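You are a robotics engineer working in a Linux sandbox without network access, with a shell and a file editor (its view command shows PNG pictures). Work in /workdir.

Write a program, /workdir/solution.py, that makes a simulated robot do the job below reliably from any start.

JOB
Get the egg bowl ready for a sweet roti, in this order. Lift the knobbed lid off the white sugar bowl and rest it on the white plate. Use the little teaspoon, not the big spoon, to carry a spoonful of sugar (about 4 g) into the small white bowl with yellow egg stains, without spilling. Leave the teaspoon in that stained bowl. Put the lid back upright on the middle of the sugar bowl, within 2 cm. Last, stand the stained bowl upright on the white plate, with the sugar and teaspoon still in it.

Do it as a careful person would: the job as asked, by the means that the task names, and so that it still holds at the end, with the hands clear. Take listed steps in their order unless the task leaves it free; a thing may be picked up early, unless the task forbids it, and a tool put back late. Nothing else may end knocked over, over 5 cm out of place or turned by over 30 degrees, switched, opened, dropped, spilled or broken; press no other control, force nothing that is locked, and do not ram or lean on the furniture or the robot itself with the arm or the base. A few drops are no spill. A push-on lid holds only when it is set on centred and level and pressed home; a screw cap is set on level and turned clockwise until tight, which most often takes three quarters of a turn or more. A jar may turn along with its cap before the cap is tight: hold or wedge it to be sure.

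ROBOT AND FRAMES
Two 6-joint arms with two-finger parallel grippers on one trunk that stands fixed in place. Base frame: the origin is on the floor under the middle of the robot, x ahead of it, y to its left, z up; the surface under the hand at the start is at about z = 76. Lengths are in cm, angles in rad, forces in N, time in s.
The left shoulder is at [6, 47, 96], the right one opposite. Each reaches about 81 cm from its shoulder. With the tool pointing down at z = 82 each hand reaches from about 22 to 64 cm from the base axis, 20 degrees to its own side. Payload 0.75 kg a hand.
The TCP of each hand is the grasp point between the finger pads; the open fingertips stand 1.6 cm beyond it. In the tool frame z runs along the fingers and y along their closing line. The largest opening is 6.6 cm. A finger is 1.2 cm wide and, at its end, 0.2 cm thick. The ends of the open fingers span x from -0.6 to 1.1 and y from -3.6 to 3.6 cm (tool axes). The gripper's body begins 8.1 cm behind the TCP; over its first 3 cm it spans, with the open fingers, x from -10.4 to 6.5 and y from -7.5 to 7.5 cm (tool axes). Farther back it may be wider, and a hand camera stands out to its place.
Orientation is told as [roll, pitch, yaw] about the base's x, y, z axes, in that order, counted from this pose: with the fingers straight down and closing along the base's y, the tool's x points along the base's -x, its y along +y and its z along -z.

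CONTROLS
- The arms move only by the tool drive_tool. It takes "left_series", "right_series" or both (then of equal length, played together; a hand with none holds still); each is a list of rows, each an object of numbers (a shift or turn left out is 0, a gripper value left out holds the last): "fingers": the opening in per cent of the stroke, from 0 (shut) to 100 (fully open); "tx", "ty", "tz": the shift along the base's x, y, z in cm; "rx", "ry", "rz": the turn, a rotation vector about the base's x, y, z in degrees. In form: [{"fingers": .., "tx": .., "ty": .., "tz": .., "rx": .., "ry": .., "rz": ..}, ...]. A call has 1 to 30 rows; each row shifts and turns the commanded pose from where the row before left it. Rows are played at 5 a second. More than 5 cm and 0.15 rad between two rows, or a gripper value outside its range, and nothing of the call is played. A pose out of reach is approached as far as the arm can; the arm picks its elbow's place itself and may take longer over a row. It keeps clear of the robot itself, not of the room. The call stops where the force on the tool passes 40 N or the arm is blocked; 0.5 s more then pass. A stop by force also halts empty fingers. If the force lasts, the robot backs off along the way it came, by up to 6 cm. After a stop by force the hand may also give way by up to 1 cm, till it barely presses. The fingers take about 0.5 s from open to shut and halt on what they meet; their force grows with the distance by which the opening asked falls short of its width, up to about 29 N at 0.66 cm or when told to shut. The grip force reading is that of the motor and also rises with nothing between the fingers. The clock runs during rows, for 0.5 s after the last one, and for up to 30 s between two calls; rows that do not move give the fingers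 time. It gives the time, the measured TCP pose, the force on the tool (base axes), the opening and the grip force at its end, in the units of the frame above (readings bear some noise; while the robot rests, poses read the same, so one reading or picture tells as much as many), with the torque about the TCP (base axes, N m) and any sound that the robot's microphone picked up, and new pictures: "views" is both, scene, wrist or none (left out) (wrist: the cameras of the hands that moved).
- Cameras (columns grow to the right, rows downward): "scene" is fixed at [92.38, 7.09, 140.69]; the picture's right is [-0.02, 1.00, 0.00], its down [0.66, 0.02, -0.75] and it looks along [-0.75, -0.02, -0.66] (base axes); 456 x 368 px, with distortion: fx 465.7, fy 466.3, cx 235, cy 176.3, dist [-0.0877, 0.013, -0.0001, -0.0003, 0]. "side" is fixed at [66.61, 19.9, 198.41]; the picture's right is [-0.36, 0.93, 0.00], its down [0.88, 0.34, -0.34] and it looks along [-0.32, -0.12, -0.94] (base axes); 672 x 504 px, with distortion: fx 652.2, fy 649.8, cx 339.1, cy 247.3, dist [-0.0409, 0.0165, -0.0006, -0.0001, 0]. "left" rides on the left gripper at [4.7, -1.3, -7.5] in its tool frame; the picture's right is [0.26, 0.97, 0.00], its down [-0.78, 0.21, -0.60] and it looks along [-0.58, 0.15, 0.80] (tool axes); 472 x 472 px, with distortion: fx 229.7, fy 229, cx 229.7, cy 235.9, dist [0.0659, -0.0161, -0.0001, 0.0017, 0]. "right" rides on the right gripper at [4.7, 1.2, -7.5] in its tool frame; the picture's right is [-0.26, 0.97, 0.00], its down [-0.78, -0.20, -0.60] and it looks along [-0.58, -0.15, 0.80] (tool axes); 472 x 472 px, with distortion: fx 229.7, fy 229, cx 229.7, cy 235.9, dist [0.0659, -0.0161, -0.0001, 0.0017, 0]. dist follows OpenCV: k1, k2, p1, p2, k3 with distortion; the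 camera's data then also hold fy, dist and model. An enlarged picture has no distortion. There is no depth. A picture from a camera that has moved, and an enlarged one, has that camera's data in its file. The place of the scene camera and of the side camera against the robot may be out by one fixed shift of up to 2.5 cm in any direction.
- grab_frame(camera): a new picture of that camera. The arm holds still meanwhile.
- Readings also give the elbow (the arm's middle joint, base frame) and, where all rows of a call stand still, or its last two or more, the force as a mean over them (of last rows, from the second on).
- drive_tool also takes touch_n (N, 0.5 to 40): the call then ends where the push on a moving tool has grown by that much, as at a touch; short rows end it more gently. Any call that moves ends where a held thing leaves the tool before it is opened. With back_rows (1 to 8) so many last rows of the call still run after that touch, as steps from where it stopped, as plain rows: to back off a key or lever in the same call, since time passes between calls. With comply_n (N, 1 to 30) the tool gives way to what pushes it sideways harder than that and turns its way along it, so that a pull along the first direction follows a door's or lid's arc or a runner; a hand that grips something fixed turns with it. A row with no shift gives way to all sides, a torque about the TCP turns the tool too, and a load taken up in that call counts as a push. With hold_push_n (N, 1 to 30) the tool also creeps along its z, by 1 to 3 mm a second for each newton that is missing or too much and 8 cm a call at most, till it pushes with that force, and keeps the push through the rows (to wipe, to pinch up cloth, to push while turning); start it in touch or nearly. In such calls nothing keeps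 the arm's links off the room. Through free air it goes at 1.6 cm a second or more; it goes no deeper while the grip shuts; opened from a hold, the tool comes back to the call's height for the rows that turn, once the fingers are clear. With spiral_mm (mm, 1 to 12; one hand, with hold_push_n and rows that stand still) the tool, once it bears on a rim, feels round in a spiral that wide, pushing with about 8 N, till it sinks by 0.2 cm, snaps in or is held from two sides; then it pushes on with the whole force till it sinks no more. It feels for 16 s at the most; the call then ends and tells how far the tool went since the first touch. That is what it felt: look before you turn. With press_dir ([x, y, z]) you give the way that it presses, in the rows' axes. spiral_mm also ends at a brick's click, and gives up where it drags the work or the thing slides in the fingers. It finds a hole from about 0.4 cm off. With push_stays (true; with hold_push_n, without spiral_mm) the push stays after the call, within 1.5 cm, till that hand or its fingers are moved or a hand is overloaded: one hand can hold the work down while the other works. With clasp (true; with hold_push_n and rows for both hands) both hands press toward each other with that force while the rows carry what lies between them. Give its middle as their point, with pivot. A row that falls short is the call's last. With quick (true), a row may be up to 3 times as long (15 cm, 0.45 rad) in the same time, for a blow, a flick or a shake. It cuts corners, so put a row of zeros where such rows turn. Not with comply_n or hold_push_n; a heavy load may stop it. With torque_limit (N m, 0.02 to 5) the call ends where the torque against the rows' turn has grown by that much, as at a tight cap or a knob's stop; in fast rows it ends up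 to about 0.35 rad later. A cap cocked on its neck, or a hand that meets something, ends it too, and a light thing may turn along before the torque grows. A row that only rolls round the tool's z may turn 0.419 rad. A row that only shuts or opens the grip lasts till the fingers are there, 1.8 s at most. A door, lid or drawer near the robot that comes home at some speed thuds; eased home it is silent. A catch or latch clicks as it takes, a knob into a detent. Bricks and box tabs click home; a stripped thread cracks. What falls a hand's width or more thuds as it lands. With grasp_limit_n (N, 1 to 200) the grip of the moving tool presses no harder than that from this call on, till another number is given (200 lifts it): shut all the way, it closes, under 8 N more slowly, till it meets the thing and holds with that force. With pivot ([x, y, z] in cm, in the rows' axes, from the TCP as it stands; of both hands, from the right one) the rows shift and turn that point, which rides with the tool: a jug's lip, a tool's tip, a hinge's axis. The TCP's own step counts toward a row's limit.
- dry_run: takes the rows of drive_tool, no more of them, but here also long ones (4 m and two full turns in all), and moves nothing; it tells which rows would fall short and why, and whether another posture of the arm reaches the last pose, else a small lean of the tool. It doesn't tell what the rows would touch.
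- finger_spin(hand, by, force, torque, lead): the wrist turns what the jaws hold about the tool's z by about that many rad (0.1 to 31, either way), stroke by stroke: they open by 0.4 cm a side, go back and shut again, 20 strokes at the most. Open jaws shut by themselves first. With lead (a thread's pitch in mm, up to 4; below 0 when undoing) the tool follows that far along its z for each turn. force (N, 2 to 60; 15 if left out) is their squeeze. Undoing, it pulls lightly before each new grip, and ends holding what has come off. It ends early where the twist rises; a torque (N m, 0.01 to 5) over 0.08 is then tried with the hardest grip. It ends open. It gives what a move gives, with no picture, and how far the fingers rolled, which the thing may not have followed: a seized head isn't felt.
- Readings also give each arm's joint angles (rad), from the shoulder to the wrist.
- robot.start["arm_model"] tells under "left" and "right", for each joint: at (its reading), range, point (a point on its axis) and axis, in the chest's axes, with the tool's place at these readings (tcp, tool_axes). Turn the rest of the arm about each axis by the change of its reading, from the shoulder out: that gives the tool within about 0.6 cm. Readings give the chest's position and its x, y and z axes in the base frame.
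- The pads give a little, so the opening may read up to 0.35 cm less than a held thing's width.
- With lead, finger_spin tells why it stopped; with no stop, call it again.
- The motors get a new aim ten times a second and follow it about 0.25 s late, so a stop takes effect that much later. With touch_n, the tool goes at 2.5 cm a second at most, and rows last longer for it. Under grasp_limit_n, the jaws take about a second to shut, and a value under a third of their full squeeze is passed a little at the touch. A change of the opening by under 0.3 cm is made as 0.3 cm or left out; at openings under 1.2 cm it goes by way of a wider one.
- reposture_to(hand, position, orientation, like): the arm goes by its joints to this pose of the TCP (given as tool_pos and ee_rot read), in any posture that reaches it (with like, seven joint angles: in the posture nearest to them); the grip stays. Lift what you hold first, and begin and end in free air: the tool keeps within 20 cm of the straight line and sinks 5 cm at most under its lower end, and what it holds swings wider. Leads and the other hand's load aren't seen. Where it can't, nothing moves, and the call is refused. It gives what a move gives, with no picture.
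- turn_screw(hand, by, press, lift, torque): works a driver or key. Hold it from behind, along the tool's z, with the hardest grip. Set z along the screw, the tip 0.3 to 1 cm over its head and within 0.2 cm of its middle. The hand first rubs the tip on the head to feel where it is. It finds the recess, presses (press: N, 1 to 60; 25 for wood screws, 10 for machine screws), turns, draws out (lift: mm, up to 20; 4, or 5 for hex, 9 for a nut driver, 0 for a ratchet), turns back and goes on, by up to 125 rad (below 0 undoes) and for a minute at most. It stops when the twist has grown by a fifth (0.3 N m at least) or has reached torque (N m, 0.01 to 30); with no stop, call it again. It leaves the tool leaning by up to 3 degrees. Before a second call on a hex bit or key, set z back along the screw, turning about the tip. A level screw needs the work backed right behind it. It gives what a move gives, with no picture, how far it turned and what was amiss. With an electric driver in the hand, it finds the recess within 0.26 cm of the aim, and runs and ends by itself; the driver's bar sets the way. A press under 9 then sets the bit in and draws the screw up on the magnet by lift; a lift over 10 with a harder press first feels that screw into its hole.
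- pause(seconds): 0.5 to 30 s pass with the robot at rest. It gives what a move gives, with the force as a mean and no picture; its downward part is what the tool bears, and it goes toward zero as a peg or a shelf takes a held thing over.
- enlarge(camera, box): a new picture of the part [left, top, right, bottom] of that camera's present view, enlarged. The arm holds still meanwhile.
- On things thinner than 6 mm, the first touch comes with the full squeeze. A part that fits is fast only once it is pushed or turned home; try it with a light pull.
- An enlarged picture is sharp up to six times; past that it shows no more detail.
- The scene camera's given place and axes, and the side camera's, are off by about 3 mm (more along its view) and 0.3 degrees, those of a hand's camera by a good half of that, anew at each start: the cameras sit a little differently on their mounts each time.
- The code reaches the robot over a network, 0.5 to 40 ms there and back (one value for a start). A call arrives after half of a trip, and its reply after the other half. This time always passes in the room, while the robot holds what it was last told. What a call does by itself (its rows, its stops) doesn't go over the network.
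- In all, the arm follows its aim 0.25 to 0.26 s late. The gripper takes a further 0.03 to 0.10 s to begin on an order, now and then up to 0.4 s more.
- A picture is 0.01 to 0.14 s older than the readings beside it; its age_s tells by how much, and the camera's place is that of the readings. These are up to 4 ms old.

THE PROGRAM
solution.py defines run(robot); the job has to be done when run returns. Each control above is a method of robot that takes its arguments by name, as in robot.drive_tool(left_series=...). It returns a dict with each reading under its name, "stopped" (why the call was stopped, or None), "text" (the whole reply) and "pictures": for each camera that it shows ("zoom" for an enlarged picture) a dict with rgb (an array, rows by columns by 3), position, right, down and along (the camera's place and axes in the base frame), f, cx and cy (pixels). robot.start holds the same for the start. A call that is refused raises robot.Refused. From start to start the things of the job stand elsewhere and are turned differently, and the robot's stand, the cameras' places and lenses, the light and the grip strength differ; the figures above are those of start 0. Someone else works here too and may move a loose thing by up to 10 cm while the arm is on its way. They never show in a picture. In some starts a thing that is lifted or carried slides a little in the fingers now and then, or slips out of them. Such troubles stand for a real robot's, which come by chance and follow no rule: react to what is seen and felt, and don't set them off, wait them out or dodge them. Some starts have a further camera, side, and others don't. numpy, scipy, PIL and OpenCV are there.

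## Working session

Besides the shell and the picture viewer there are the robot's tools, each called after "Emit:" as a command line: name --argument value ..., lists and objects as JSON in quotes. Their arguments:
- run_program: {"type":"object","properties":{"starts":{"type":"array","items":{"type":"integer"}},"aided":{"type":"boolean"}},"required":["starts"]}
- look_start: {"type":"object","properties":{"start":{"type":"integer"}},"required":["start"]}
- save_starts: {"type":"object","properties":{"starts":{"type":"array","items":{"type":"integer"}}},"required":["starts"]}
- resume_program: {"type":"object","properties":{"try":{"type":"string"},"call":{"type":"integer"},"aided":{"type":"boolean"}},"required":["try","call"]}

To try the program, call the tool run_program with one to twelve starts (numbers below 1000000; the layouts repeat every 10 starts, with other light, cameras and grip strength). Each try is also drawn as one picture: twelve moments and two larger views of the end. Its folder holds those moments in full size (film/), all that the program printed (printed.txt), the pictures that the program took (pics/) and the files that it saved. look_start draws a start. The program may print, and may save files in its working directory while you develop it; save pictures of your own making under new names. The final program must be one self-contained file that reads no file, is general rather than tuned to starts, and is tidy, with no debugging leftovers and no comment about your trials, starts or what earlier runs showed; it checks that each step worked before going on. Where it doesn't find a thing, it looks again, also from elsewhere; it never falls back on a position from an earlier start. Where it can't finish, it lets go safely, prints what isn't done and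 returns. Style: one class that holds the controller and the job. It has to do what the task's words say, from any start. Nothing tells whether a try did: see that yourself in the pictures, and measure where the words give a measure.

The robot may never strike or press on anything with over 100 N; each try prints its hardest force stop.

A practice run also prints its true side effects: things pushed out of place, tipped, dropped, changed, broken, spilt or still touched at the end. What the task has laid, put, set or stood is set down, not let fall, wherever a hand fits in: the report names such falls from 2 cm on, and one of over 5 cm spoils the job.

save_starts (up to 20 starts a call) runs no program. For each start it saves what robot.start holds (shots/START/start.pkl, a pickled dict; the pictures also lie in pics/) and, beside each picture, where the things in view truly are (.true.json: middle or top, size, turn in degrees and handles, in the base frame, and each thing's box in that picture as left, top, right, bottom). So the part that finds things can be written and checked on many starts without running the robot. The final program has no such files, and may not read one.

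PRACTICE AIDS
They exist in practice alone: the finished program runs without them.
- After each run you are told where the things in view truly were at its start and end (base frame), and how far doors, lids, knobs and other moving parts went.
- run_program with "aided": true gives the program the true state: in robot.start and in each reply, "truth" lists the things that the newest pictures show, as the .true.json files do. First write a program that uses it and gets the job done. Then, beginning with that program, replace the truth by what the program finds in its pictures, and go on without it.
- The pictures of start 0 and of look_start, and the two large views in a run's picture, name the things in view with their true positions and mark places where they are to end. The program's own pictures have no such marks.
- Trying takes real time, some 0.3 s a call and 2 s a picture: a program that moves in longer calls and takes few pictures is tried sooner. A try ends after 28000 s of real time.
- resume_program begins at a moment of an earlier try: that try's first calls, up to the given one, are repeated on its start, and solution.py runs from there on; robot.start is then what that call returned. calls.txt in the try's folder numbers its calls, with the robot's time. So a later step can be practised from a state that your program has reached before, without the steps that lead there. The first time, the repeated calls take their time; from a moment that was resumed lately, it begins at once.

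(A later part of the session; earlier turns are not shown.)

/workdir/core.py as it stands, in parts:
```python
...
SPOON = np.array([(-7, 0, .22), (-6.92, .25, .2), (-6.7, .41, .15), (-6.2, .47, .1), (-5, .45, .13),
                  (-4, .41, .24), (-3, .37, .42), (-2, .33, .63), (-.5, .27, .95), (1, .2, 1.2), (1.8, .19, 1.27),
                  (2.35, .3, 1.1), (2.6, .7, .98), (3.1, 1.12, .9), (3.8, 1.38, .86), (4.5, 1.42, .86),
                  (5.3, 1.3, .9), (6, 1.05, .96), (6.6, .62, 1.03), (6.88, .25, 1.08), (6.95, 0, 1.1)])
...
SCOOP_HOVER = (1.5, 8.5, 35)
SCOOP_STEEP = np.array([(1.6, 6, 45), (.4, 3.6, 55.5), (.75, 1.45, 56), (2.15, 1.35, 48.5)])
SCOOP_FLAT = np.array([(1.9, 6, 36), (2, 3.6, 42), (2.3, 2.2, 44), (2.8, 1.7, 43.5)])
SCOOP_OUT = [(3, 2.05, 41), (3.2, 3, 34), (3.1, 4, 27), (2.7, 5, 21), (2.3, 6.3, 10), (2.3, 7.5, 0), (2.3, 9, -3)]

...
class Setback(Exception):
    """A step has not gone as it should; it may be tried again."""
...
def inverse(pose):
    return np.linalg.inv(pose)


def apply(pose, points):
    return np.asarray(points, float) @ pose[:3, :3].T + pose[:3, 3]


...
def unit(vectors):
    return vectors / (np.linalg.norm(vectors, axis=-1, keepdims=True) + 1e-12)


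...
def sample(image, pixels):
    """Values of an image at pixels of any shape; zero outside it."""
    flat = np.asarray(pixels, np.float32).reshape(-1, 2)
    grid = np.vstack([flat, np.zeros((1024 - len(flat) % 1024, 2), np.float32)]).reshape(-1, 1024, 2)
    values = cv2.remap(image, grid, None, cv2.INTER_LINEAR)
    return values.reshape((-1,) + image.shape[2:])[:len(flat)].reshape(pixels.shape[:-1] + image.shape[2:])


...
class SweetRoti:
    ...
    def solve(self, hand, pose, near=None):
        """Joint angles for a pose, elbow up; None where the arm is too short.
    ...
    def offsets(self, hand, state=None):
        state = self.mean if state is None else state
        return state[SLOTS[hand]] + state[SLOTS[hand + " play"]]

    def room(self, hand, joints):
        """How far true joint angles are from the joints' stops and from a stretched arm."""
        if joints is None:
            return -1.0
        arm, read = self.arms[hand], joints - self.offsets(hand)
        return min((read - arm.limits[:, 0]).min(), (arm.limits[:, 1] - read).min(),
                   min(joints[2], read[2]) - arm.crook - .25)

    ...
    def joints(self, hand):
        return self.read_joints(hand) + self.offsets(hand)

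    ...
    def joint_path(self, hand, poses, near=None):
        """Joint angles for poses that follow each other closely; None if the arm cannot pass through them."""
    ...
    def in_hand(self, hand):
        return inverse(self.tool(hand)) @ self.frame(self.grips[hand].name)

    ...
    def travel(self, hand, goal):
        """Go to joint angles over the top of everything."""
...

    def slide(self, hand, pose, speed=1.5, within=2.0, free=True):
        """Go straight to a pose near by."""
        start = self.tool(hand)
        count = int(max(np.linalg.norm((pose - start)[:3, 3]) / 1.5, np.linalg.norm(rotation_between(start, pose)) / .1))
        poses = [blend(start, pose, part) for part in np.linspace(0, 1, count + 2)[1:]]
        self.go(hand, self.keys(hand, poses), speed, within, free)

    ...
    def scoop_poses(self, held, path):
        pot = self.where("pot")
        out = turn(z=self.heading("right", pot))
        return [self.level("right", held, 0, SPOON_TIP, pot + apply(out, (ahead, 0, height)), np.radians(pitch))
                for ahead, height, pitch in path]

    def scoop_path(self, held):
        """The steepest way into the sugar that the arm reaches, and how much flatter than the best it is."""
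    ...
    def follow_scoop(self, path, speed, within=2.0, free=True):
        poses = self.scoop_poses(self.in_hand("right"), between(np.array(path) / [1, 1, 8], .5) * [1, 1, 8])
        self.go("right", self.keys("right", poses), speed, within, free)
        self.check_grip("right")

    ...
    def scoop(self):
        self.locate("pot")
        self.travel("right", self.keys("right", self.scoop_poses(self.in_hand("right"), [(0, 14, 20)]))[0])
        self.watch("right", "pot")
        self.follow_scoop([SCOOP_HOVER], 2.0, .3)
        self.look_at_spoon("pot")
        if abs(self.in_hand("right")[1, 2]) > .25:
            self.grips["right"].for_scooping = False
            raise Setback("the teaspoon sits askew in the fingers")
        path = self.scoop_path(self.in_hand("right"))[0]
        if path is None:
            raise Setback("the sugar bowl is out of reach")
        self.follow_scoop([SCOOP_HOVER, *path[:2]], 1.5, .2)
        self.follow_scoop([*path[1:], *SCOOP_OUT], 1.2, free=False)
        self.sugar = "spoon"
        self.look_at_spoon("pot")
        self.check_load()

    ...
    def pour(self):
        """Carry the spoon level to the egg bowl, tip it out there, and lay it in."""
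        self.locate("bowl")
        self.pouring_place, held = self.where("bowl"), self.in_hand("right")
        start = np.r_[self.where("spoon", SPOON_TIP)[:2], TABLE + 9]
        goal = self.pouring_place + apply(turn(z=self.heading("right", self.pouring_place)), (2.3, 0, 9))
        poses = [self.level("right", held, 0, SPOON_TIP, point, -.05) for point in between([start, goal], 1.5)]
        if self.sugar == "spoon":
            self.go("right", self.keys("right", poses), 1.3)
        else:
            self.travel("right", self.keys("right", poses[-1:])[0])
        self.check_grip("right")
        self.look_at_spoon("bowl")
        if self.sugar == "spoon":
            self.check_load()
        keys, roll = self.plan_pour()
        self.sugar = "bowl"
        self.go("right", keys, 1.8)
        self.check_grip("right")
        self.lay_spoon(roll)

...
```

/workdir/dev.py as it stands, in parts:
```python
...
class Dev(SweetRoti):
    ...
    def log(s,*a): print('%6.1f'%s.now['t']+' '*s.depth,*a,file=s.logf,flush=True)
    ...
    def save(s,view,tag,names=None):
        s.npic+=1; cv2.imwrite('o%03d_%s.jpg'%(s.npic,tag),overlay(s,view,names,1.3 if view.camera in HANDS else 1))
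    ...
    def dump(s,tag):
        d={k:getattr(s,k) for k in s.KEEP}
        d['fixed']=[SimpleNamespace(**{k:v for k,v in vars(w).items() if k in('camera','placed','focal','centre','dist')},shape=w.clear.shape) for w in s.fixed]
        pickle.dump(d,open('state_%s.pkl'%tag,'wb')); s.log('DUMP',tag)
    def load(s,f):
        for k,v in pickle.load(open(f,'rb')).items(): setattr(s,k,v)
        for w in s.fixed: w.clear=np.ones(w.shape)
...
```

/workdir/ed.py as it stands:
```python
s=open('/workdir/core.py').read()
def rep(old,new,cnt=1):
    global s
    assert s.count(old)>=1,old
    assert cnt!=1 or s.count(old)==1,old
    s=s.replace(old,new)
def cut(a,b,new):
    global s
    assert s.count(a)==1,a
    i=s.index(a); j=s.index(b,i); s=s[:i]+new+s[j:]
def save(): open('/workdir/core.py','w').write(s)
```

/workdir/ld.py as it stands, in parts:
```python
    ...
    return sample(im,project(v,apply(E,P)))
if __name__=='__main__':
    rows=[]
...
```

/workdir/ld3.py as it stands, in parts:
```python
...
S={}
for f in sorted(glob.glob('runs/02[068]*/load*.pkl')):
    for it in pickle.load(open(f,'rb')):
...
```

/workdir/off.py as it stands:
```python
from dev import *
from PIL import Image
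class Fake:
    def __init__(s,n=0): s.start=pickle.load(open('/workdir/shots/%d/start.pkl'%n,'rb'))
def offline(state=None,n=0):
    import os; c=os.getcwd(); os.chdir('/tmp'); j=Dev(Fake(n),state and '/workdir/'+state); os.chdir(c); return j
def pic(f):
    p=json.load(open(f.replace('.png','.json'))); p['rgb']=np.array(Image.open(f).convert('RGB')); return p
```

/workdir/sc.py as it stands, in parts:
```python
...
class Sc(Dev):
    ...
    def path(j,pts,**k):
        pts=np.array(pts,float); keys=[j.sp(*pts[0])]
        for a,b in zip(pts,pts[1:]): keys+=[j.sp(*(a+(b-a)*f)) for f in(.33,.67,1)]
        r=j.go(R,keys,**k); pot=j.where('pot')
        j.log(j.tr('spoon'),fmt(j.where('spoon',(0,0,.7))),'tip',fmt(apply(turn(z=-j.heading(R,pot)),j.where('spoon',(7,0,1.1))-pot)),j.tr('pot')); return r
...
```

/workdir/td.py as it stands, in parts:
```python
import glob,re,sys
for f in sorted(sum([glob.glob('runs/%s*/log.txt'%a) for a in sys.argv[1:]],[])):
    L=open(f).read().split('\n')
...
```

View /tmp/m.jpg

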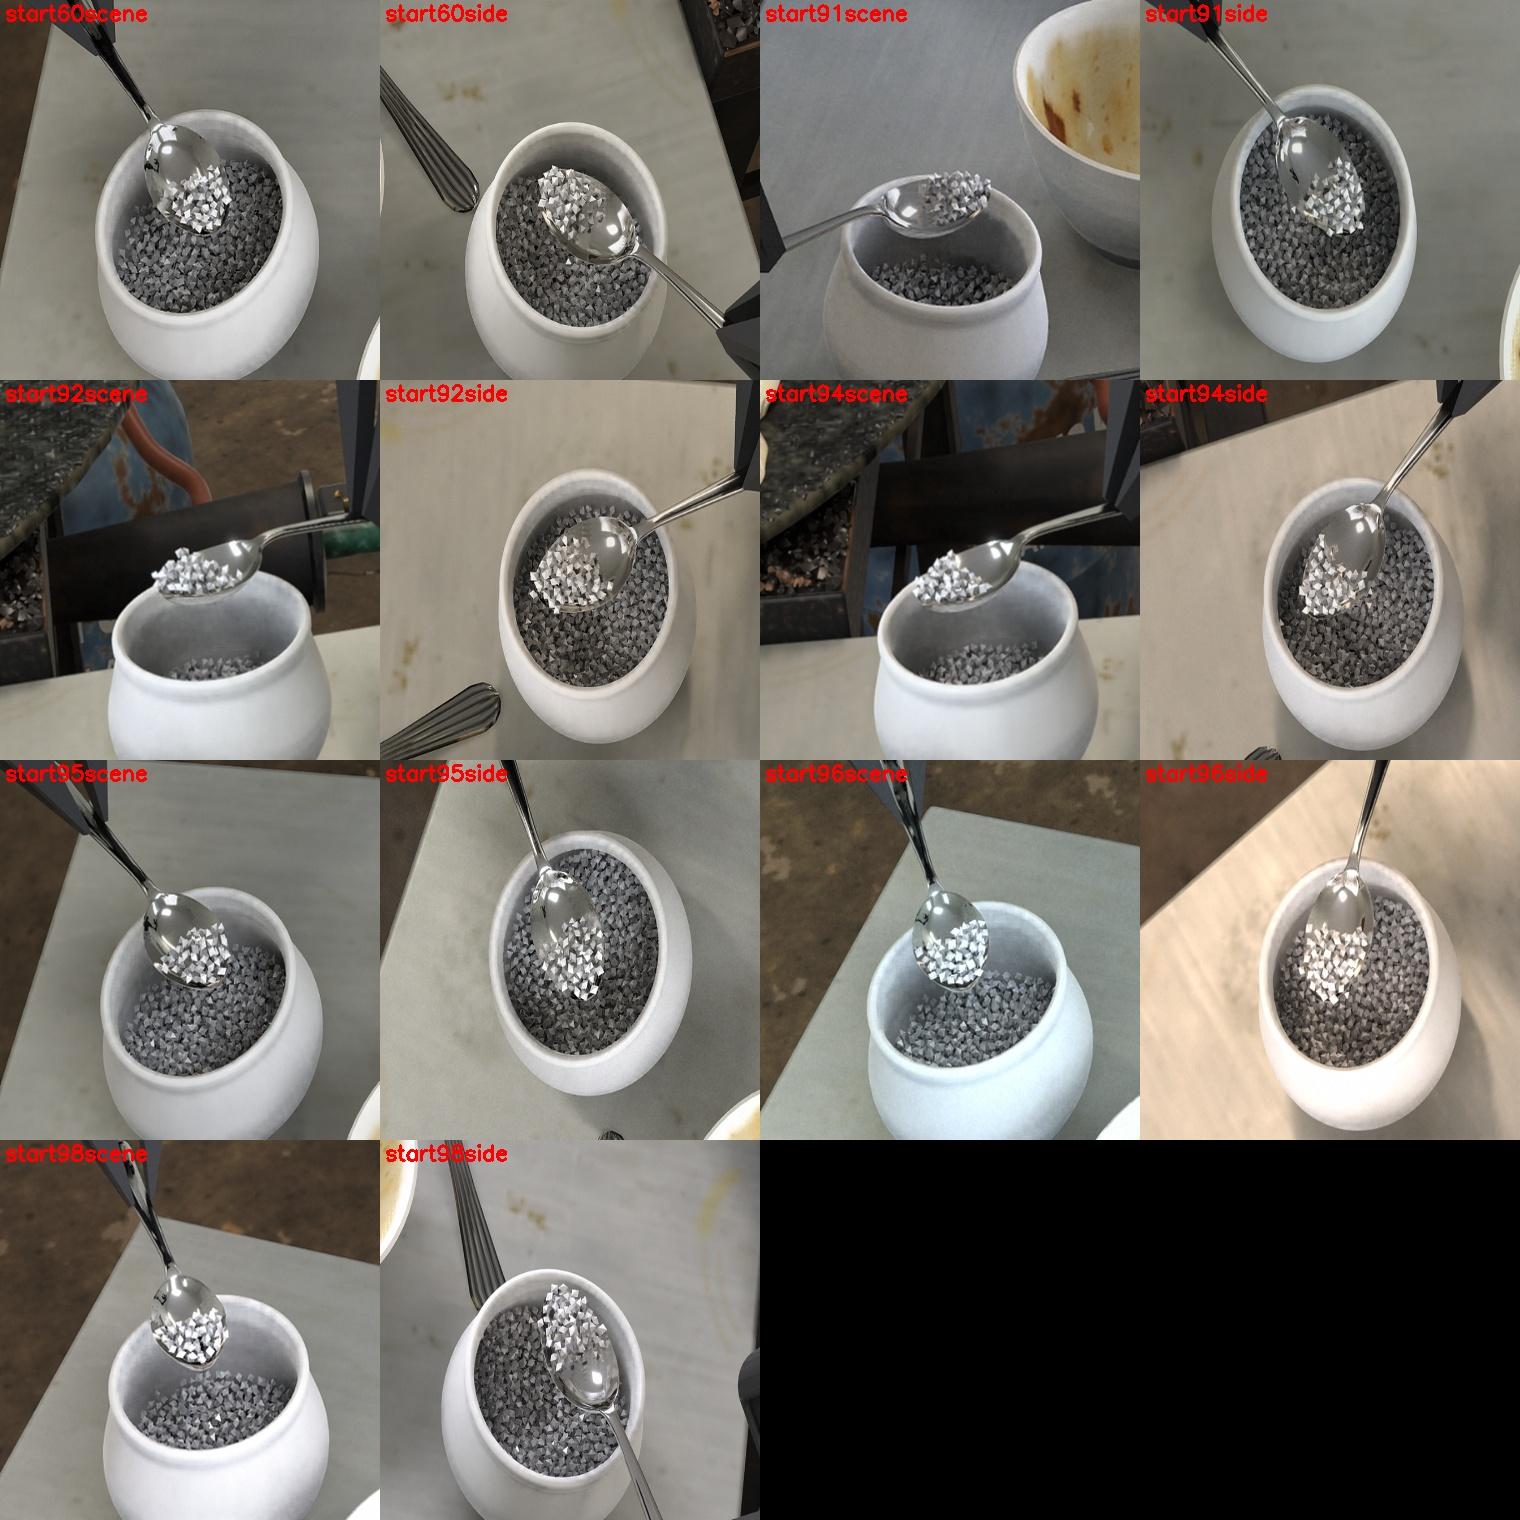

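```bash
cd /workdir && cat > ld4.py <<'E'
import pickle,glob,cv2,numpy as np,sys
from core import *
def patch(P,f,c,im,h=1.0):
    along,across=np.meshgrid(np.arange(2,7.6,.04),np.arange(-1.8,1.8,.04))
    pts=apply(P,np.dstack([along,across,h*np.ones_like(along)]))
    px=pts[...,:2]/pts[...,2:]*f+c
    return along,across,sample(im.astype(np.float32).mean(2),px)
def measure(P,f,c,im):
    along,across,g=patch(P,f,c,im)
    grey=cv2.GaussianBlur(g,(0,0),.8)
    sp=np.sqrt(np.abs(cv2.cornerMinEigenVal(grey,9)))
    front=np.hypot(along-5.3,across/.8)<1
    sp=sp/(np.median(grey[front])+30)
    hollow=np.abs(across)<np.interp(along,SPOON[:,0],SPOON[:,1])-.3
    prof=np.array([np.percentile(sp[:,i][hollow[:,i]],35) if hollow[:,i].sum()>3 else 0 for i in range(sp.shape[1])])
    ref=np.percentile(sp[front],35)
    u=along[0]; back=u[(u>2.9)&(u<5.3)&(prof<.45*ref)]
    return g,sp,prof,ref,(back.max() if len(back) else 2.9)
if __name__=='__main__':
  rows=[]
  for d in sorted(sum([glob.glob('runs/%s*'%a) for a in sys.argv[1:]],[])):
    fs=sorted(glob.glob(d+'/load*.pkl')); o=[]
    for fn in fs:
      for lab,cam,P,f,c,im in pickle.load(open(fn,'rb')):
        if lab!='pot/spoon': continue
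        g,sp,prof,ref,b=measure(P,f,c,im); eye=unit(inverse(P)[:3,3]); o.append('%s %.2f (%.1f,%.1f,%.1f)'%(cam[:2],b,*eye))
        t=cv2.cvtColor(np.vstack([g,np.clip(sp/ref*100,0,255)]).astype(np.uint8),cv2.COLOR_GRAY2BGR); x=int((b-2)/.04); cv2.line(t,(x,0),(x,180),(0,0,255)); t=cv2.resize(t,None,fx=1.5,fy=1.5); cv2.putText(t,d[-2:]+cam[:2],(2,14),0,.55,(0,255,0),2); rows.append(t)
    print(d[5:],*o)
  while len(rows)%7: rows.append(rows[0]*0)
  cv2.imwrite('/tmp/m.jpg',np.vstack([np.hstack(rows[i:i+7]) for i in range(0,len(rows),7)]))
E
python3 ld4.py 038;  sed -n '/> take_spoon/,$p' runs/038_start93/log.txt | cut -c1-230 | sed -E 's/lid\[[^]]*\]//; s/plate\[[^]]*\]//; s/bowl\[[^]]*\]//' | sed -n 1,200p | awk '$1>120 && $1<180' | grep -v " grip "
```

```text
038_start60 sc 4.52 (0.6,-0.1,0.8) si 3.84 (-0.0,0.5,0.9)
038_start91 sc 4.12 (-0.4,-0.7,0.6) si 4.44 (0.2,-0.3,1.0)
038_start92 sc 4.20 (0.5,0.7,0.5) si 4.16 (0.1,0.3,0.9)
038_start93
038_start94 sc 4.48 (0.5,0.7,0.5) si 4.60 (0.3,0.4,0.9)
038_start95 sc 4.36 (0.7,-0.2,0.7) si 4.36 (0.3,0.1,0.9)
038_start96 sc 4.24 (0.8,-0.0,0.6) si 4.40 (0.4,0.3,0.9)
038_start98 sc 4.40 (0.8,-0.1,0.6) si 4.16 (-0.2,0.4,0.9)
 120.3     go r [35.3,-10.7,77.5] err [0.03,0.1,0.21] F [-12.0,-15.0,8.0] w 2.02 dt 1 
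 121.5     go r [35.3,-10.7,77.2] err [0.0,0.07,0.44] F [-8.0,-11.0,11.0] w 1.99 dt 1 
 122.4     go r [35.3,-10.7,77.8] err [-0.02,-0.03,-0.14] F [3.0,4.0,-4.0] w 1.99 dt 1 
 124.1     HELD spoon IN[0.8,1.2,1.3]
 134.5    go r [36.6,-9.6,78.8] err [0.02,-0.1,0.06] F [1.0,3.0,7.0] w 0.5 dt 10 IN[0.2,-1.1,1.0]
 134.5    obs 39 right -pot 0.78/13 spoon 0.70/55 st 1.8 n1 |   spoon[1.2,-0.3,0.1]t4/7 pot[1.2,-0.5,0.0]  r4
 136.6    go r [36.6,-9.5,78.4] err [0.04,0.07,0.08] F [-8.0,-12.0,4.0] w 0.5 dt 2 IN[-0.1,-1.0,1.0]
 138.2    go r [36.6,-9.5,77.5] err [0.02,0.15,0.27] F [-0.0,2.0,11.0] w 0.5 dt 2 IN[-0.1,-1.0,1.0]
 141.3    go r [35.8,-10.0,81.1] err [-0.05,-0.04,-0.11] F [9.0,13.0,-9.0] w 1.8 dt 2 
 142.8    go r [35.8,-11.2,87.4] err [-0.06,-0.01,-0.09] F [5.0,7.0,-7.0] w 1.8 dt 2 
 144.6   obs 40 scene bowl 0.95/118 pot 0.89/160 spoon 0.74/107 st 0.6 n1 |   spoon[1.2,-0.4,-0.0]t0/5 pot[1.2,-0.4,0.0]  r0
 144.6   > pick right spoon [-2.8,0.73]
 144.6    > sight_in right
 153.4    go r [33.1,-12.3,87.9] err [-0.07,0.11,0.07] F [7.0,12.0,-8.0] w 6.58 dt 9 
 153.4    obs 41 right bowl 0.73/141 plate 0.67/30 pot 0.77/133 spoon 0.68/112 st 1.7 n1 |   spoon[1.4,-0.3,-0.0]t0/5 pot[1.3,-0.3,0.0]  r0
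 158.8    go r [32.8,-12.5,80.7] err [-0.14,0.15,0.09] F [1.0,3.0,5.0] w 1.99 dt 4 
 158.8    obs 42 right bowl 0.82/31 pot 0.63/25 st 1.2 n1 |   spoon[1.4,-0.3,-0.0]t0/5 pot[1.3,-0.3,0.0]  r0
 158.8    obs 43 scene bowl 0.95/117 pot 0.89/157 spoon 0.66/107 st 0.5 n1 |   spoon[1.3,-0.3,-0.0]t1/5 pot[1.3,-0.4,0.0]  r1
 160.8    go r [34.0,-11.6,78.8] err [0.07,0.05,0.07] F [-6.0,-7.0,8.0] w 1.99 dt 2 
 160.8    obs 44 right bowl 0.71/24 pot 0.60/19 st 0.9 n1 |   spoon[1.3,-0.3,-0.0]t1/5 pot[1.3,-0.4,0.0]  r1
 160.8    obs 45 scene bowl 0.94/117 pot 0.89/157 spoon 0.65/85 st 0.8 n1 |   spoon[1.3,-0.4,-0.0]t0/5 pot[1.3,-0.4,0.0]  r0
 162.6    go r [34.8,-11.1,78.7] err [0.04,0.09,-0.02] F [-7.0,-8.0,6.0] w 1.99 dt 2 
 163.9    go r [34.8,-11.1,78.2] err [0.02,-0.11,0.03] F [2.0,1.0,7.0] w 1.99 dt 1 
 165.1    go r [34.8,-11.1,78.0] err [0.16,0.2,0.15] F [-7.0,-8.0,7.0] w 1.99 dt 1 
 166.2    go r [34.8,-11.1,77.8] err [0.15,0.1,0.13] F [4.0,5.0,6.0] w 1.99 dt 1 
 167.3    go r [34.8,-11.1,77.6] err [0.2,0.11,0.38] F [-2.0,-7.0,10.0] w 2.02 dt 1 
 168.4    go r [34.8,-11.1,77.4] err [0.21,0.18,0.57] F [-4.0,-8.0,15.0] w 2.02 dt 1 
 169.8    go r [34.8,-11.1,78.0] err [-0.04,-0.14,-0.14] F [6.0,9.0,-12.0] w 1.99 dt 1 
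 171.5    HELD spoon IN[-1.4,1.3,2.8]
 174.0   go r [34.7,-11.2,81.8] err [-0.09,-0.04,-0.16] F [5.0,12.0,-11.0] w 0.67 dt 2 IN[-1.4,1.3,2.8]
 174.0  > scoop
 174.0  DUMP 04scoop
 174.0   obs 46 scene bowl 0.94/117 pot 0.90/157 spoon 0.60/97 st 1.0 n1 |   spoon[1.3,-0.5,0.2]t2/4 pot[1.3,-0.4,0.0]  r-1
 174.0   SETBACK scoop the right arm does not reach
 174.0 PRINT Setback: the right arm does not reach.
 174.0 > regroup
 176.6 obs 47 scene bowl 0.92/117 plate 0.99/74 lid 0.85/113 pot 0.92/157 spoon 0.53/98 st 0.5 n1 |   spoon[1.3,-0.5,0.2]t2/4 pot[1.3,-0.4,0.0]  r-1
 176.6 > add_sugar
 176.6 DUMP 05add_sugar
 176.6  > scoop
 176.6  DUMP 06scoop
 176.6   obs 48 scene bowl 0.94/117 pot 0.90/157 spoon 0.58/98 st 0.2 n1 |   spoon[1.3,-0.4,0.2]t2/4 pot[1.3,-0.4,0.0]  r-2
 176.6   SETBACK scoop the right arm does not reach
 176.6 PRINT Setback: the right arm does not reach.
 176.6 > regroup
 179.1 obs 49 scene bowl 0.92/117 plate 0.99/74 lid 0.86/113 pot 0.92/157 spoon 0.57/98 st 0.3 n1 |   spoon[1.3,-0.5,0.1]t2/4 pot[1.3,-0.4,0.0]  r-1
 179.1 > add_sugar
 179.1 DUMP 07add_sugar
 179.1  > scoop
 179.1  DUMP 08scoop
 179.1   obs 50 scene bowl 0.95/117 pot 0.90/157 spoon 0.59/98 st 0.2 n1 |   spoon[1.3,-0.4,0.1]t2/4 pot[1.3,-0.4,0.0]  r-1
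 179.1   SETBACK scoop the right arm does not reach
 179.1 PRINT Setback: the right arm does not reach.
 179.1 > regroup
```

View /tmp/m.jpg

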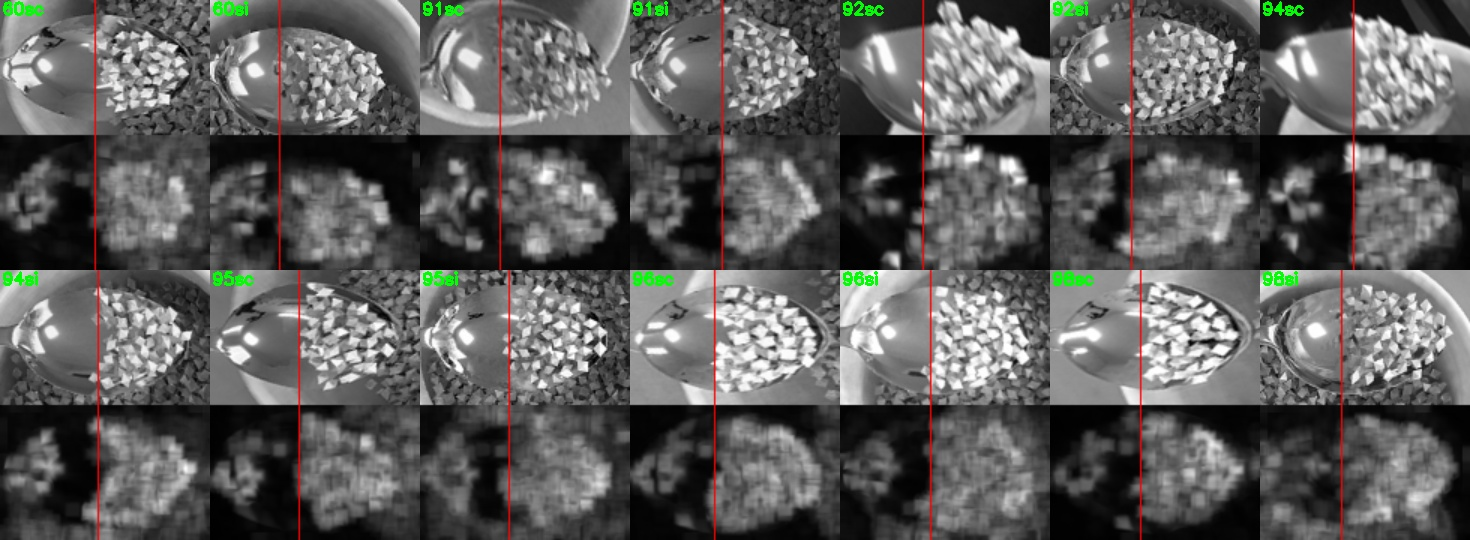

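```bash
cd /workdir && tail -3 runs/038_start93/calls.txt | cut -c1-200; ls runs/038_start93 | grep -v jpg; grep -n "t: 17[1-4]" runs/038_start93/calls.txt | head; grep -n -A3 -B3 "171\.\|174\." runs/038_start93/calls.txt | cut -c1-200 | head -30; cat rs.py
```

```text
133 198.4 s drive_tool
134 202.0 s drive_tool
135 205.6 s drive_tool
calls.txt
film
film.png
log.txt
pics
printed.txt
solution.py
state_01move.pkl
state_02add_sugar.pkl
state_03add_sugar.pkl
state_04scoop.pkl
state_05add_sugar.pkl
state_06scoop.pkl
state_07add_sugar.pkl
state_08scoop.pkl
state_09add_sugar.pkl
state_10scoop.pkl
state_11add_sugar.pkl
state_12scoop.pkl
104-104 167.3 s drive_tool
105-105 168.4 s drive_tool
106-106 169.8 s drive_tool
107:107 171.5 s drive_tool
108:108 174.0 s drive_tool
109:109 174.1 s enlarge
110-110 175.8 s pause
111-111 176.6 s drive_tool
112-112 176.6 s enlarge
from off import *
j=offline('runs/011_start6/state_spoon.pkl'); S=j.frame('spoon')
# reading of the right hand at the dump: rebuild from logged tool pose
import re
out=[]
for cam,f in(('scene','098'),('side','100')):
    v=j.view(cam,pic(f'runs/011_start6/pics/{f}_zoom.png'))
    S=shift(39.57,-17.79,87.9)@turn(z=np.radians(41))@turn(y=np.radians(36.17))@shift(z=-.7)
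    e=apply(inverse(S),j.eye(v)[:3,3]); print(e/np.linalg.norm(e))
    k=85; u=np.arange(-7.6,7.7,1/k)
    if cam=='scene':
        w=np.arange(2.4,-1.0,-1/k); G=np.stack(np.broadcast_arrays(u[None],0,w[:,None]),-1)
    else:
        w=np.arange(1.8,-1.8,-1/k); G=np.stack(np.broadcast_arrays(u[None],w[:,None],np.interp(u,SPOON[:,0],SPOON[:,2])[None]),-1)
    im=np.ascontiguousarray(sample(v.image,j.pixels(v,apply(S,G)))[...,::-1]).astype(np.uint8)
    for a in range(-7,8):
        for b in np.arange(-2,3,.5): cv2.circle(im,(int((a+7.6)*k),int((w[0]-b)*k)),2 if b%1==0 else 1,(0,255,255),-1)
    P,_=spoon_outline()
    for p in P:
        q=p+(p-e)/(p-e)[1]*-p[1] if cam=='scene' else p
        cv2.circle(im,(int((q[0]+7.6)*k),int((w[0]-q[2 if cam=='scene' else 1])*k)),2,(0,0,255),-1)
    out.append(im)
cv2.imwrite('pics/a.png',np.vstack(out))
```

```bash
cd /workdir && cat > solution.py <<'E'
import sys; sys.path.insert(0,'/workdir')
from dev import *
def run(robot):
    j=Dev(robot,'/workdir/runs/038_start93/state_04scoop.pkl')
    pickle.dump({k:v for k,v in j.now.items() if k!='pictures'},open('now.pkl','wb'))
E
grep -n -E "SETBACK" runs/038_start93/log.txt | tail -3; cat runs/038_start93/printed.txt
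```

```text
167: 179.1   SETBACK scoop the right arm does not reach
177: 181.6   SETBACK scoop the right arm does not reach
187: 184.2   SETBACK scoop the right arm does not reach
```

Emit:
resume_program --try "038_start93" --call 108 --aided true

```text
start 93: the program ran to its end; ended at 174 s after 0 calls; force stops 0; side effects: teaspoon is still touched; picture: runs/039_start93/film.png
truly, at the start (base frame, cm): sugar bowl lid middle [43.0, -15.0, 83.6], turned 90.0 degrees; used plate middle [41.7, 22.0, 77.0], turned 166.0 degrees; teaspoon middle [32.7, -1.9, 76.7], turned -124.0 degrees; sugar bowl middle [43.0, -15.0, 79.2], turned 90.0 degrees; small white bowl middle [49.0, -1.9, 79.1], turned 90.0 degrees; eggshell chip middle [52.0, 6.6, 76.2], turned 90.0 degrees; steel spoon middle [55.4, -8.8, 76.7], turned 27.0 degrees; big-blistered roti middle [62.3, -33.2, 80.4]; square steel pan middle [66.0, 7.4, 81.0], turned 56.0 degrees; dark-freckled roti middle [61.7, -49.7, 80.3]
truly, at the end (base frame, cm): sugar bowl lid middle [41.8, 21.9, 78.4], turned 114.0 degrees; used plate middle [41.7, 22.0, 77.0], turned 166.0 degrees; teaspoon middle [36.0, -8.4, 80.5], turned 39.0 degrees; sugar bowl middle [43.0, -15.0, 79.2], turned 90.0 degrees; small white bowl middle [49.0, -1.9, 79.1], turned 90.0 degrees; steel spoon middle [55.4, -8.8, 76.7], turned 27.0 degrees; eggshell chip middle [52.0, 6.6, 76.2], turned 90.0 degrees; dough ball middle [39.5, 49.1, 78.1]; dough ball middle [39.2, 57.6, 78.1]; dough ball middle [47.9, 49.5, 78.1]; big-blistered roti middle [62.3, -33.2, 80.4]; dough tray middle [43.5, 58.0, 76.9], turned 92.0 degrees; square steel pan middle [66.0, 7.4, 81.0], turned 56.0 degrees; dough ball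 middle [47.6, 58.0, 78.1]; dough ball middle [47.4, 66.6, 78.1]
truly, parts that move: gas knob turns from 0 (shut) to 150 (open) degrees: 0 at the start, 0 to 0 on the way, 0 at the end
```

```bash
cd /workdir && python3 - <<'E'
from off import *
j=offline('runs/038_start93/state_04scoop.pkl'); j.now=pickle.load(open('runs/039_start93/now.pkl','rb'))
print('joints',j.joints('right').round(2),'offs',np.degrees(j.offsets('right')).round(1)); print(j.arms['right'].limits.T.round(2))
held=j.in_hand('right'); print(held.round(2))
for p in [(0,14,20),SCOOP_HOVER,*SCOOP_STEEP,*SCOOP_OUT]:
    pose=j.scoop_poses(held,[p])[0]; q=j.solve('right',pose,j.joints('right')); print(p,pose[:3,3].round(1),q.round(2) if q is not None else None,j.room('right',q))
E
```

```text
joints [ 0.98  0.38  2.19 -2.15  0.24  2.39] offs [-0.8 -0.8  1.   1.2 -3.6  0.5]
[[-3.05 -1.82  0.03 -3.05 -1.83 -3.05]
 [ 3.05  1.22  3.11  3.05  2.2   3.05]]
[[-0.75 -0.   -0.67 -1.49]
 [ 0.    1.   -0.01  0.01]
 [ 0.67 -0.01 -0.75  3.84]
 [ 0.    0.    0.    1.  ]]
(0, 14, 20) [ 36.8 -21.7  94.3] [ 0.69 -0.01  2.04 -3.14 -0.74  3.13] -0.10824831762311282
(1.5, 8.5, 35) [ 39.1 -19.8  91.2] [ 0.69  0.25  1.75 -3.14 -1.02  3.12] -0.10824831762311282
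[ 1.6  6.  45. ] [ 40.1 -18.7  90.1] [ 0.69  0.41  1.53 -3.14 -1.25 -3.13] -0.10824831762311282
[ 0.4  3.6 55.5] [ 40.4 -18.5  88.8] [ 0.69  0.57  1.34 -3.14 -1.47 -3.13] -0.10824831762311282
[ 0.75  1.45 56.  ] [ 40.7 -18.2  86.7] [ 0.69  0.61  1.34 -3.14 -1.44 -3.13] -0.10824831762311282
[ 2.15  1.35 48.5 ] [ 40.9 -18.   85.8] [ 0.69  0.54  1.47 -3.14 -1.24 -3.12] -0.10824831762311282
(3, 2.05, 41) [ 40.8 -18.3  85.6] [ 0.69  0.46  1.62 -3.14 -1.05  3.14] -0.10824831762311282
(3.2, 3, 34) [ 40.4 -18.8  85.6] [ 0.69  0.38  1.77 -3.14 -0.86  3.12] -0.10824831762311282
(3.1, 4, 27) [ 39.7 -19.3  85.5] [ 0.69  0.3   1.92 -3.14 -0.67  3.12] -0.10824831762311282
(2.7, 5, 21) [ 39.  -19.9  85.5] [ 0.69  0.24  2.04 -3.14 -0.5   3.13] -0.10824831762311282
(2.3, 6.3, 10) [ 38.1 -20.6  84.9] [ 0.69  0.18  2.24 -3.14 -0.17  3.13] -0.10824831762311282
(2.3, 7.5, 0) [ 37.9 -20.7  84.2] [ 0.69  0.19  2.37 -3.14  0.15  3.13] -0.10824831762311238
(2.3, 9, -3) [ 37.9 -20.8  85.2] [ 0.69  0.17  2.4  -3.14  0.21  3.13] -0.10824831762311149
```

```bash
cd /workdir && python3 - <<'E'
from ed import *
rep('''    def slide(self, hand, pose, speed=1.5''','''    def travel_to(self, hand, pose):
        keys = self.joint_path(hand, [pose])
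        if keys is None:
            raise Setback("the %s arm does not reach" % hand)
        self.travel(hand, keys[0])

    def slide(self, hand, pose, speed=1.5''')
rep('''        self.travel("right", self.keys("right", self.scoop_poses(self.in_hand("right"), [(0, 14, 20)]))[0])
''','''        self.travel_to("right", self.scoop_poses(self.in_hand("right"), [(0, 14, 20)])[0])
''')
rep('''            self.travel("right", self.keys("right", poses[-1:])[0])
''','''            self.travel_to("right", poses[-1])
''')
cut('''        if abs(self.in_hand("right")[1, 2]) > .25:''','''        self.follow_scoop([SCOOP_HOVER, *path[:2]]''','''        path = self.scoop_path(self.in_hand("right"))[0]
        if path is None or abs(self.in_hand("right")[1, 2]) > .25:
            self.grips["right"].for_scooping = False
            raise Setback("the teaspoon sits askew in the fingers")
''')
rep("(.4, 3.6, 55.5), (.75, 1.45, 56), (2.15, 1.35, 48.5)])","(.4, 3.6, 55.5), (.8, 1.35, 56), (2.3, 1.2, 49)])")
rep("(2.3, 2.2, 44), (2.8, 1.7, 43.5)])","(2.3, 2.1, 44), (2.9, 1.6, 44)])")
rep("SCOOP_OUT = [(3, 2.05, 41), (3.2, 3, 34), (3.1, 4, 27),","SCOOP_OUT = [(3.1, 1.75, 43), (3.35, 2.8, 35), (3.2, 3.9, 27),")
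save()
E
cat > res.sh <<'E'
#!/bin/bash
# res.sh RUNDIR TAG [weigh|rest]: writes solution.py that resumes at the last state dump with this tag; prints the call number
f=$(ls /workdir/runs/$1/state_*$2.pkl | ${PICK:-tail} -1); tag=$(basename $f .pkl | cut -c7-); t=$(grep "DUMP $tag" /workdir/runs/$1/log.txt | awk '{print $1}')
awk -v t=$t '$2+0<=t+0.001 && $4!="enlarge" && $4!="grab_frame"{n=$1} END{print "call",n}' /workdir/runs/$1/calls.txt; echo $f
E
chmod +x res.sh; for s in 91 60 92 96 95; do ./res.sh 038_start$s scoop; done; PICK=head ./res.sh 038_start93 scoop
cat > solution.py <<'E'
import sys; sys.path.insert(0,'/workdir')
from dev import *
import glob
def run(robot):
    t=robot.start['t']
    for d in glob.glob('/workdir/runs/038*'):
        for l in open(d+'/log.txt'):
            w=l.split()
            if w[1:2]==['DUMP'] and 'scoop' in w[2] and abs(float(w[0])-t)<.16:
                j=Dev(robot,d+'/state_%s.pkl'%w[2]); j.log(d,w[2])
                for a in j.arms.values(): a.command=None
                return j.scoop()
E
```

```text
call 70
/workdir/runs/038_start91/state_03scoop.pkl
call 103
/workdir/runs/038_start60/state_04scoop.pkl
call 113
/workdir/runs/038_start92/state_04scoop.pkl
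call 68
/workdir/runs/038_start96/state_03scoop.pkl
call 66
/workdir/runs/038_start95/state_03scoop.pkl
call 108
/workdir/runs/038_start93/state_04scoop.pkl
```

Emit:
resume_program --try "038_start91" --call 70 --aided true

```text
start 91: the program ran to its end; ended at 140 s after 22 calls; force stops 0; side effects: spilled 3 ml or g; teaspoon is still touched; something was spilt; picture: runs/040_start91/film.png
truly, at the start (base frame, cm): sugar bowl lid middle [48.0, -10.0, 83.6], turned 90.0 degrees; used plate middle [45.2, 27.2, 77.0], turned 10.0 degrees; teaspoon middle [38.1, -0.5, 76.7], turned 75.0 degrees; sugar bowl middle [48.0, -10.0, 79.2], turned 90.0 degrees; small white bowl middle [54.0, 3.1, 79.1], turned 90.0 degrees; eggshell chip middle [57.0, 11.6, 76.2], turned 90.0 degrees; dark-freckled roti middle [66.7, -44.7, 80.3]
truly, at the end (base frame, cm): sugar bowl lid middle [45.3, 27.1, 78.4], turned 117.0 degrees; used plate middle [45.2, 27.2, 77.0], turned 10.0 degrees; teaspoon middle [43.9, -13.2, 83.8], turned 40.0 degrees; sugar bowl middle [48.0, -10.0, 79.2], turned 90.0 degrees; small white bowl middle [54.0, 3.1, 79.1], turned 90.0 degrees; steel spoon middle [60.4, -3.8, 76.7], turned 27.0 degrees; big-blistered roti middle [67.3, -28.2, 80.4]; eggshell chip middle [57.0, 11.6, 76.2], turned 90.0 degrees; dough ball middle [44.5, 54.1, 78.1]; gas knob middle [34.3, -44.3, 66.0], turned to 0.0 degrees (shut 0.0, open 150.0); dark-freckled roti middle [66.7, -44.7, 80.3]; dough ball middle [44.2, 62.6, 78.1]; fried dough scrap middle [81.6, -13.1, 79.8], turned 90.0 degrees; square steel pan middle [71.0, 12.4, 81.0], turned 56.0 degrees; dough ball middle [52.9, 54.5, 78.1]; dough tray middle [48.5, 63.0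, 76.9], turned 92.0 degrees
truly, parts that move: gas knob turns from 0 (shut) to 150 (open) degrees: 0 at the start, 0 to 0 on the way, 0 at the end
```

Emit:
resume_program --try "038_start60" --call 103 --aided true

```text
start 60: the program ran to its end; ended at 179 s after 21 calls; force stops 0; side effects: spilled 3 ml or g; teaspoon is still touched; something was spilt; picture: runs/041_start60/film.png
truly, at the start (base frame, cm): sugar bowl lid middle [43.0, -15.0, 83.6], turned 90.0 degrees; used plate middle [38.9, 25.7, 77.0], turned 125.0 degrees; teaspoon middle [35.0, 0.5, 76.7], turned 59.0 degrees; sugar bowl middle [43.0, -15.0, 79.2], turned 90.0 degrees; small white bowl middle [49.0, -1.9, 79.1], turned 90.0 degrees; eggshell chip middle [52.0, 6.6, 76.2], turned 90.0 degrees; steel spoon middle [55.4, -8.8, 76.7], turned 27.0 degrees; square steel pan middle [66.0, 7.4, 81.0], turned 56.0 degrees; big-blistered roti middle [62.3, -33.2, 80.4]
truly, at the end (base frame, cm): sugar bowl lid middle [39.1, 25.6, 78.4], turned 122.0 degrees; used plate middle [38.9, 25.7, 77.0], turned 125.0 degrees; teaspoon middle [39.2, -18.3, 83.7], turned 41.0 degrees; sugar bowl middle [43.0, -15.0, 79.2], turned 90.0 degrees; small white bowl middle [49.0, -1.9, 79.1], turned 90.0 degrees; steel spoon middle [55.4, -8.8, 76.7], turned 27.0 degrees; big-blistered roti middle [62.3, -33.2, 80.4]; dough ball middle [39.5, 49.1, 78.1]; eggshell chip middle [52.0, 6.6, 76.2], turned 90.0 degrees; dough ball middle [39.2, 57.6, 78.1]; gas knob middle [29.3, -49.3, 66.0], turned to 0.0 degrees (shut 0.0, open 150.0); dough ball middle [47.9, 49.5, 78.1]; dough tray middle [43.5, 58.0, 76.9], turned 92.0 degrees; dark-freckled roti middle [61.7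, -49.7, 80.3]; dough ball middle [47.6, 58.0, 78.1]; fried dough scrap middle [76.6, -18.1, 79.8], turned 90.0 degrees
truly, parts that move: gas knob turns from 0 (shut) to 150 (open) degrees: 0 at the start, 0 to 0 on the way, 0 at the end
```

Emit:
resume_program --try "038_start96" --call 68 --aided true

```text
start 96: the program ran to its end; ended at 126 s after 21 calls; force stops 0; side effects: spilled 4 ml or g; teaspoon is still touched; something was spilt; picture: runs/042_start96/film.png
truly, at the start (base frame, cm): sugar bowl lid middle [43.0, -15.0, 83.6], turned 90.0 degrees; used plate middle [41.3, 22.6, 77.0], turned 150.0 degrees; teaspoon middle [32.3, -0.3, 76.7], turned 86.0 degrees; sugar bowl middle [43.0, -15.0, 79.2], turned 90.0 degrees; small white bowl middle [49.0, -1.9, 79.1], turned 90.0 degrees; steel spoon middle [55.4, -8.8, 76.7], turned 27.0 degrees; big-blistered roti middle [62.3, -33.2, 80.4]; eggshell chip middle [52.0, 6.6, 76.2], turned 90.0 degrees; dark-freckled roti middle [61.8, -49.7, 80.3]; square steel pan middle [66.0, 7.4, 81.0], turned 56.0 degrees; fried dough scrap middle [76.6, -18.1, 79.8], turned 90.0 degrees
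truly, at the end (base frame, cm): sugar bowl lid middle [41.5, 22.5, 78.4], turned 115.0 degrees; used plate middle [41.3, 22.6, 77.0], turned 150.0 degrees; teaspoon middle [39.4, -18.1, 84.2], turned 40.0 degrees; sugar bowl middle [43.0, -15.0, 79.2], turned 90.0 degrees; small white bowl middle [49.0, -1.9, 79.1], turned 90.0 degrees; steel spoon middle [55.4, -8.8, 76.7], turned 27.0 degrees; big-blistered roti middle [62.3, -33.2, 80.4]; dough ball middle [39.5, 49.2, 78.1]; eggshell chip middle [52.0, 6.6, 76.2], turned 90.0 degrees; dough ball middle [39.2, 57.6, 78.1]; dough ball middle [47.9, 49.5, 78.1]; gas knob middle [29.3, -49.2, 66.0], turned to 0.0 degrees (shut 0.0, open 150.0); dough tray middle [43.5, 58.0, 76.9], turned 92.0 degrees; dark-freckled roti middle [61.8, -49.7, 80.3]; dough ball middle [38.9, 66.2, 78.1]; fried dough scrap middle [76.6, -18.1, 79.8], turned 90.0 degrees
truly, parts that move: gas knob turns from 0 (shut) to 150 (open) degrees: 0 at the start, 0 to 0 on the way, 0 at the end
```

Emit:
resume_program --try "038_start93" --call 108 --aided true

```text
start 93: the program ran to its end; ended at 206 s after 21 calls; force stops 0; side effects: spilled 4 ml or g; teaspoon is still touched; something was spilt; picture: runs/043_start93/film.png
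truly, at the start (base frame, cm): sugar bowl lid middle [43.0, -15.0, 83.6], turned 90.0 degrees; used plate middle [41.7, 22.0, 77.0], turned 166.0 degrees; teaspoon middle [32.7, -1.9, 76.7], turned -124.0 degrees; sugar bowl middle [43.0, -15.0, 79.2], turned 90.0 degrees; small white bowl middle [49.0, -1.9, 79.1], turned 90.0 degrees; eggshell chip middle [52.0, 6.6, 76.2], turned 90.0 degrees; steel spoon middle [55.4, -8.8, 76.7], turned 27.0 degrees; big-blistered roti middle [62.3, -33.2, 80.4]; square steel pan middle [66.0, 7.4, 81.0], turned 56.0 degrees; dark-freckled roti middle [61.7, -49.7, 80.3]
truly, at the end (base frame, cm): sugar bowl lid middle [41.8, 21.9, 78.4], turned 114.0 degrees; used plate middle [41.7, 22.0, 77.0], turned 166.0 degrees; teaspoon middle [39.7, -18.3, 84.0], turned 39.0 degrees; sugar bowl middle [43.0, -15.0, 79.2], turned 90.0 degrees; small white bowl middle [49.0, -1.9, 79.1], turned 90.0 degrees; steel spoon middle [55.4, -8.8, 76.7], turned 27.0 degrees; big-blistered roti middle [62.3, -33.2, 80.4]; dough ball middle [39.5, 49.1, 78.1]; eggshell chip middle [52.0, 6.6, 76.2], turned 90.0 degrees; dough ball middle [39.2, 57.6, 78.1]; gas knob middle [29.3, -49.3, 66.0], turned to 0.0 degrees (shut 0.0, open 150.0); dough ball middle [47.9, 49.5, 78.1]; dough tray middle [43.5, 58.0, 76.9], turned 92.0 degrees; dough ball middle [47.6, 58.0, 78.1]; dough ball middle [39.0, 66.2, 78.1]; square steel pan middle [66.0, 7.4, 81.0], turned 56.0 degrees
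truly, parts that move: gas knob turns from 0 (shut) to 150 (open) degrees: 0 at the start, 0 to 0 on the way, 0 at the end
```

```bash
cd /workdir; grep -n "SCOOP_[A-Z]* =" core.py; for d in runs/04[0-3]*; do grep " go " $d/log.txt | tail -2 | cut -c1-150; done; cp core.py core_v8.py; python3 - <<'E'
from ed import *
rep("(.8, 1.35, 56), (2.3, 1.2, 49)])","(.8, 1.25, 56.5), (2.35, 1.1, 49.5)])")
rep("SCOOP_OUT = [(3.1, 1.75, 43), (3.35, 2.8, 35), (3.2, 3.9, 27),","SCOOP_OUT = [(3.15, 1.55, 43.5), (3.5, 2.55, 35.5), (3.35, 3.7, 27.5),")
save()
E
```

```text
65:SCOOP_HOVER = (1.5, 8.5, 35)
66:SCOOP_STEEP = np.array([(1.6, 6, 45), (.4, 3.6, 55.5), (.8, 1.35, 56), (2.3, 1.2, 49)])
67:SCOOP_FLAT = np.array([(1.9, 6, 36), (2, 3.6, 42), (2.3, 2.1, 44), (2.9, 1.6, 44)])
68:SCOOP_OUT = [(3.1, 1.75, 43), (3.35, 2.8, 35), (3.2, 3.9, 27), (2.7, 5, 21), (2.3, 6.3, 10), (2.3, 7.5, 0), (2.3, 9, -3)]
 122.1  go r [44.8,-13.8,88.8] err [0.03,-0.12,-0.09] F [-21.0,-18.0,-3.0] w 0.66 dt 8 IN[-1.8,0.3,3.2]
 138.7  go r [41.8,-15.3,85.0] err [-0.02,0.06,0.13] F [9.0,12.0,-8.0] w 0.63 dt 17 IN[-1.0,0.2,3.1]
 162.5  go r [39.6,-18.1,88.6] err [0.08,-0.08,0.04] F [-13.0,-10.0,-2.0] w 0.64 dt 6 IN[-1.4,-0.0,2.8]
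 177.3  go r [37.1,-20.0,84.9] err [0.05,-0.17,-0.08] F [9.0,8.0,-8.0] w 0.64 dt 15 IN[-1.2,0.1,2.8]
 110.5  go r [39.2,-18.4,88.9] err [-0.03,0.08,0.02] F [-13.0,-12.0,-1.0] w 0.66 dt 6 IN[-2.1,0.4,3.2]
 125.3  go r [36.6,-20.8,85.4] err [0.08,-0.01,-0.01] F [8.0,10.0,-7.0] w 0.66 dt 15 IN[-2.0,0.3,3.5]
 189.9  go r [40.4,-18.7,88.7] err [0.08,-0.04,0.03] F [-15.0,-13.0,-2.0] w 0.67 dt 6 IN[-1.1,1.2,3.4]
 204.7  go r [37.8,-20.7,85.1] err [0.07,-0.18,-0.18] F [11.0,6.0,-8.0] w 0.67 dt 15 IN[-1.6,1.2,2.8]
```

Emit:
resume_program --try "038_start91" --call 70 --aided true

```text
start 91: the program ran to its end; ended at 140 s after 22 calls; force stops 0; side effects: spilled 5 ml or g; teaspoon is still touched; something was spilt; picture: runs/044_start91/film.png
truly, at the start (base frame, cm): sugar bowl lid middle [48.0, -10.0, 83.6], turned 90.0 degrees; used plate middle [45.2, 27.2, 77.0], turned 10.0 degrees; teaspoon middle [38.1, -0.5, 76.7], turned 75.0 degrees; sugar bowl middle [48.0, -10.0, 79.2], turned 90.0 degrees; small white bowl middle [54.0, 3.1, 79.1], turned 90.0 degrees; eggshell chip middle [57.0, 11.6, 76.2], turned 90.0 degrees; dark-freckled roti middle [66.7, -44.7, 80.3]
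truly, at the end (base frame, cm): sugar bowl lid middle [45.3, 27.1, 78.4], turned 117.0 degrees; used plate middle [45.2, 27.2, 77.0], turned 10.0 degrees; teaspoon middle [44.4, -13.0, 84.0], turned 40.0 degrees; sugar bowl middle [48.0, -10.0, 79.2], turned 90.0 degrees; small white bowl middle [54.0, 3.1, 79.1], turned 90.0 degrees; steel spoon middle [60.4, -3.8, 76.7], turned 27.0 degrees; big-blistered roti middle [67.3, -28.2, 80.4]; eggshell chip middle [57.0, 11.6, 76.2], turned 90.0 degrees; dough ball middle [44.5, 54.1, 78.1]; gas knob middle [34.3, -44.3, 66.0], turned to 0.0 degrees (shut 0.0, open 150.0); dark-freckled roti middle [66.7, -44.7, 80.3]; fried dough scrap middle [81.6, -13.1, 79.8], turned 90.0 degrees; dough ball middle [44.2, 62.6, 78.1]; square steel pan middle [71.0, 12.4, 81.0], turned 56.0 degrees; dough ball middle [52.9, 54.5, 78.1]; dough tray middle [48.5, 63.0, 76.9], turned 92.0 degrees
truly, parts that move: gas knob turns from 0 (shut) to 150 (open) degrees: 0 at the start, 0 to 0 on the way, 0 at the end
```

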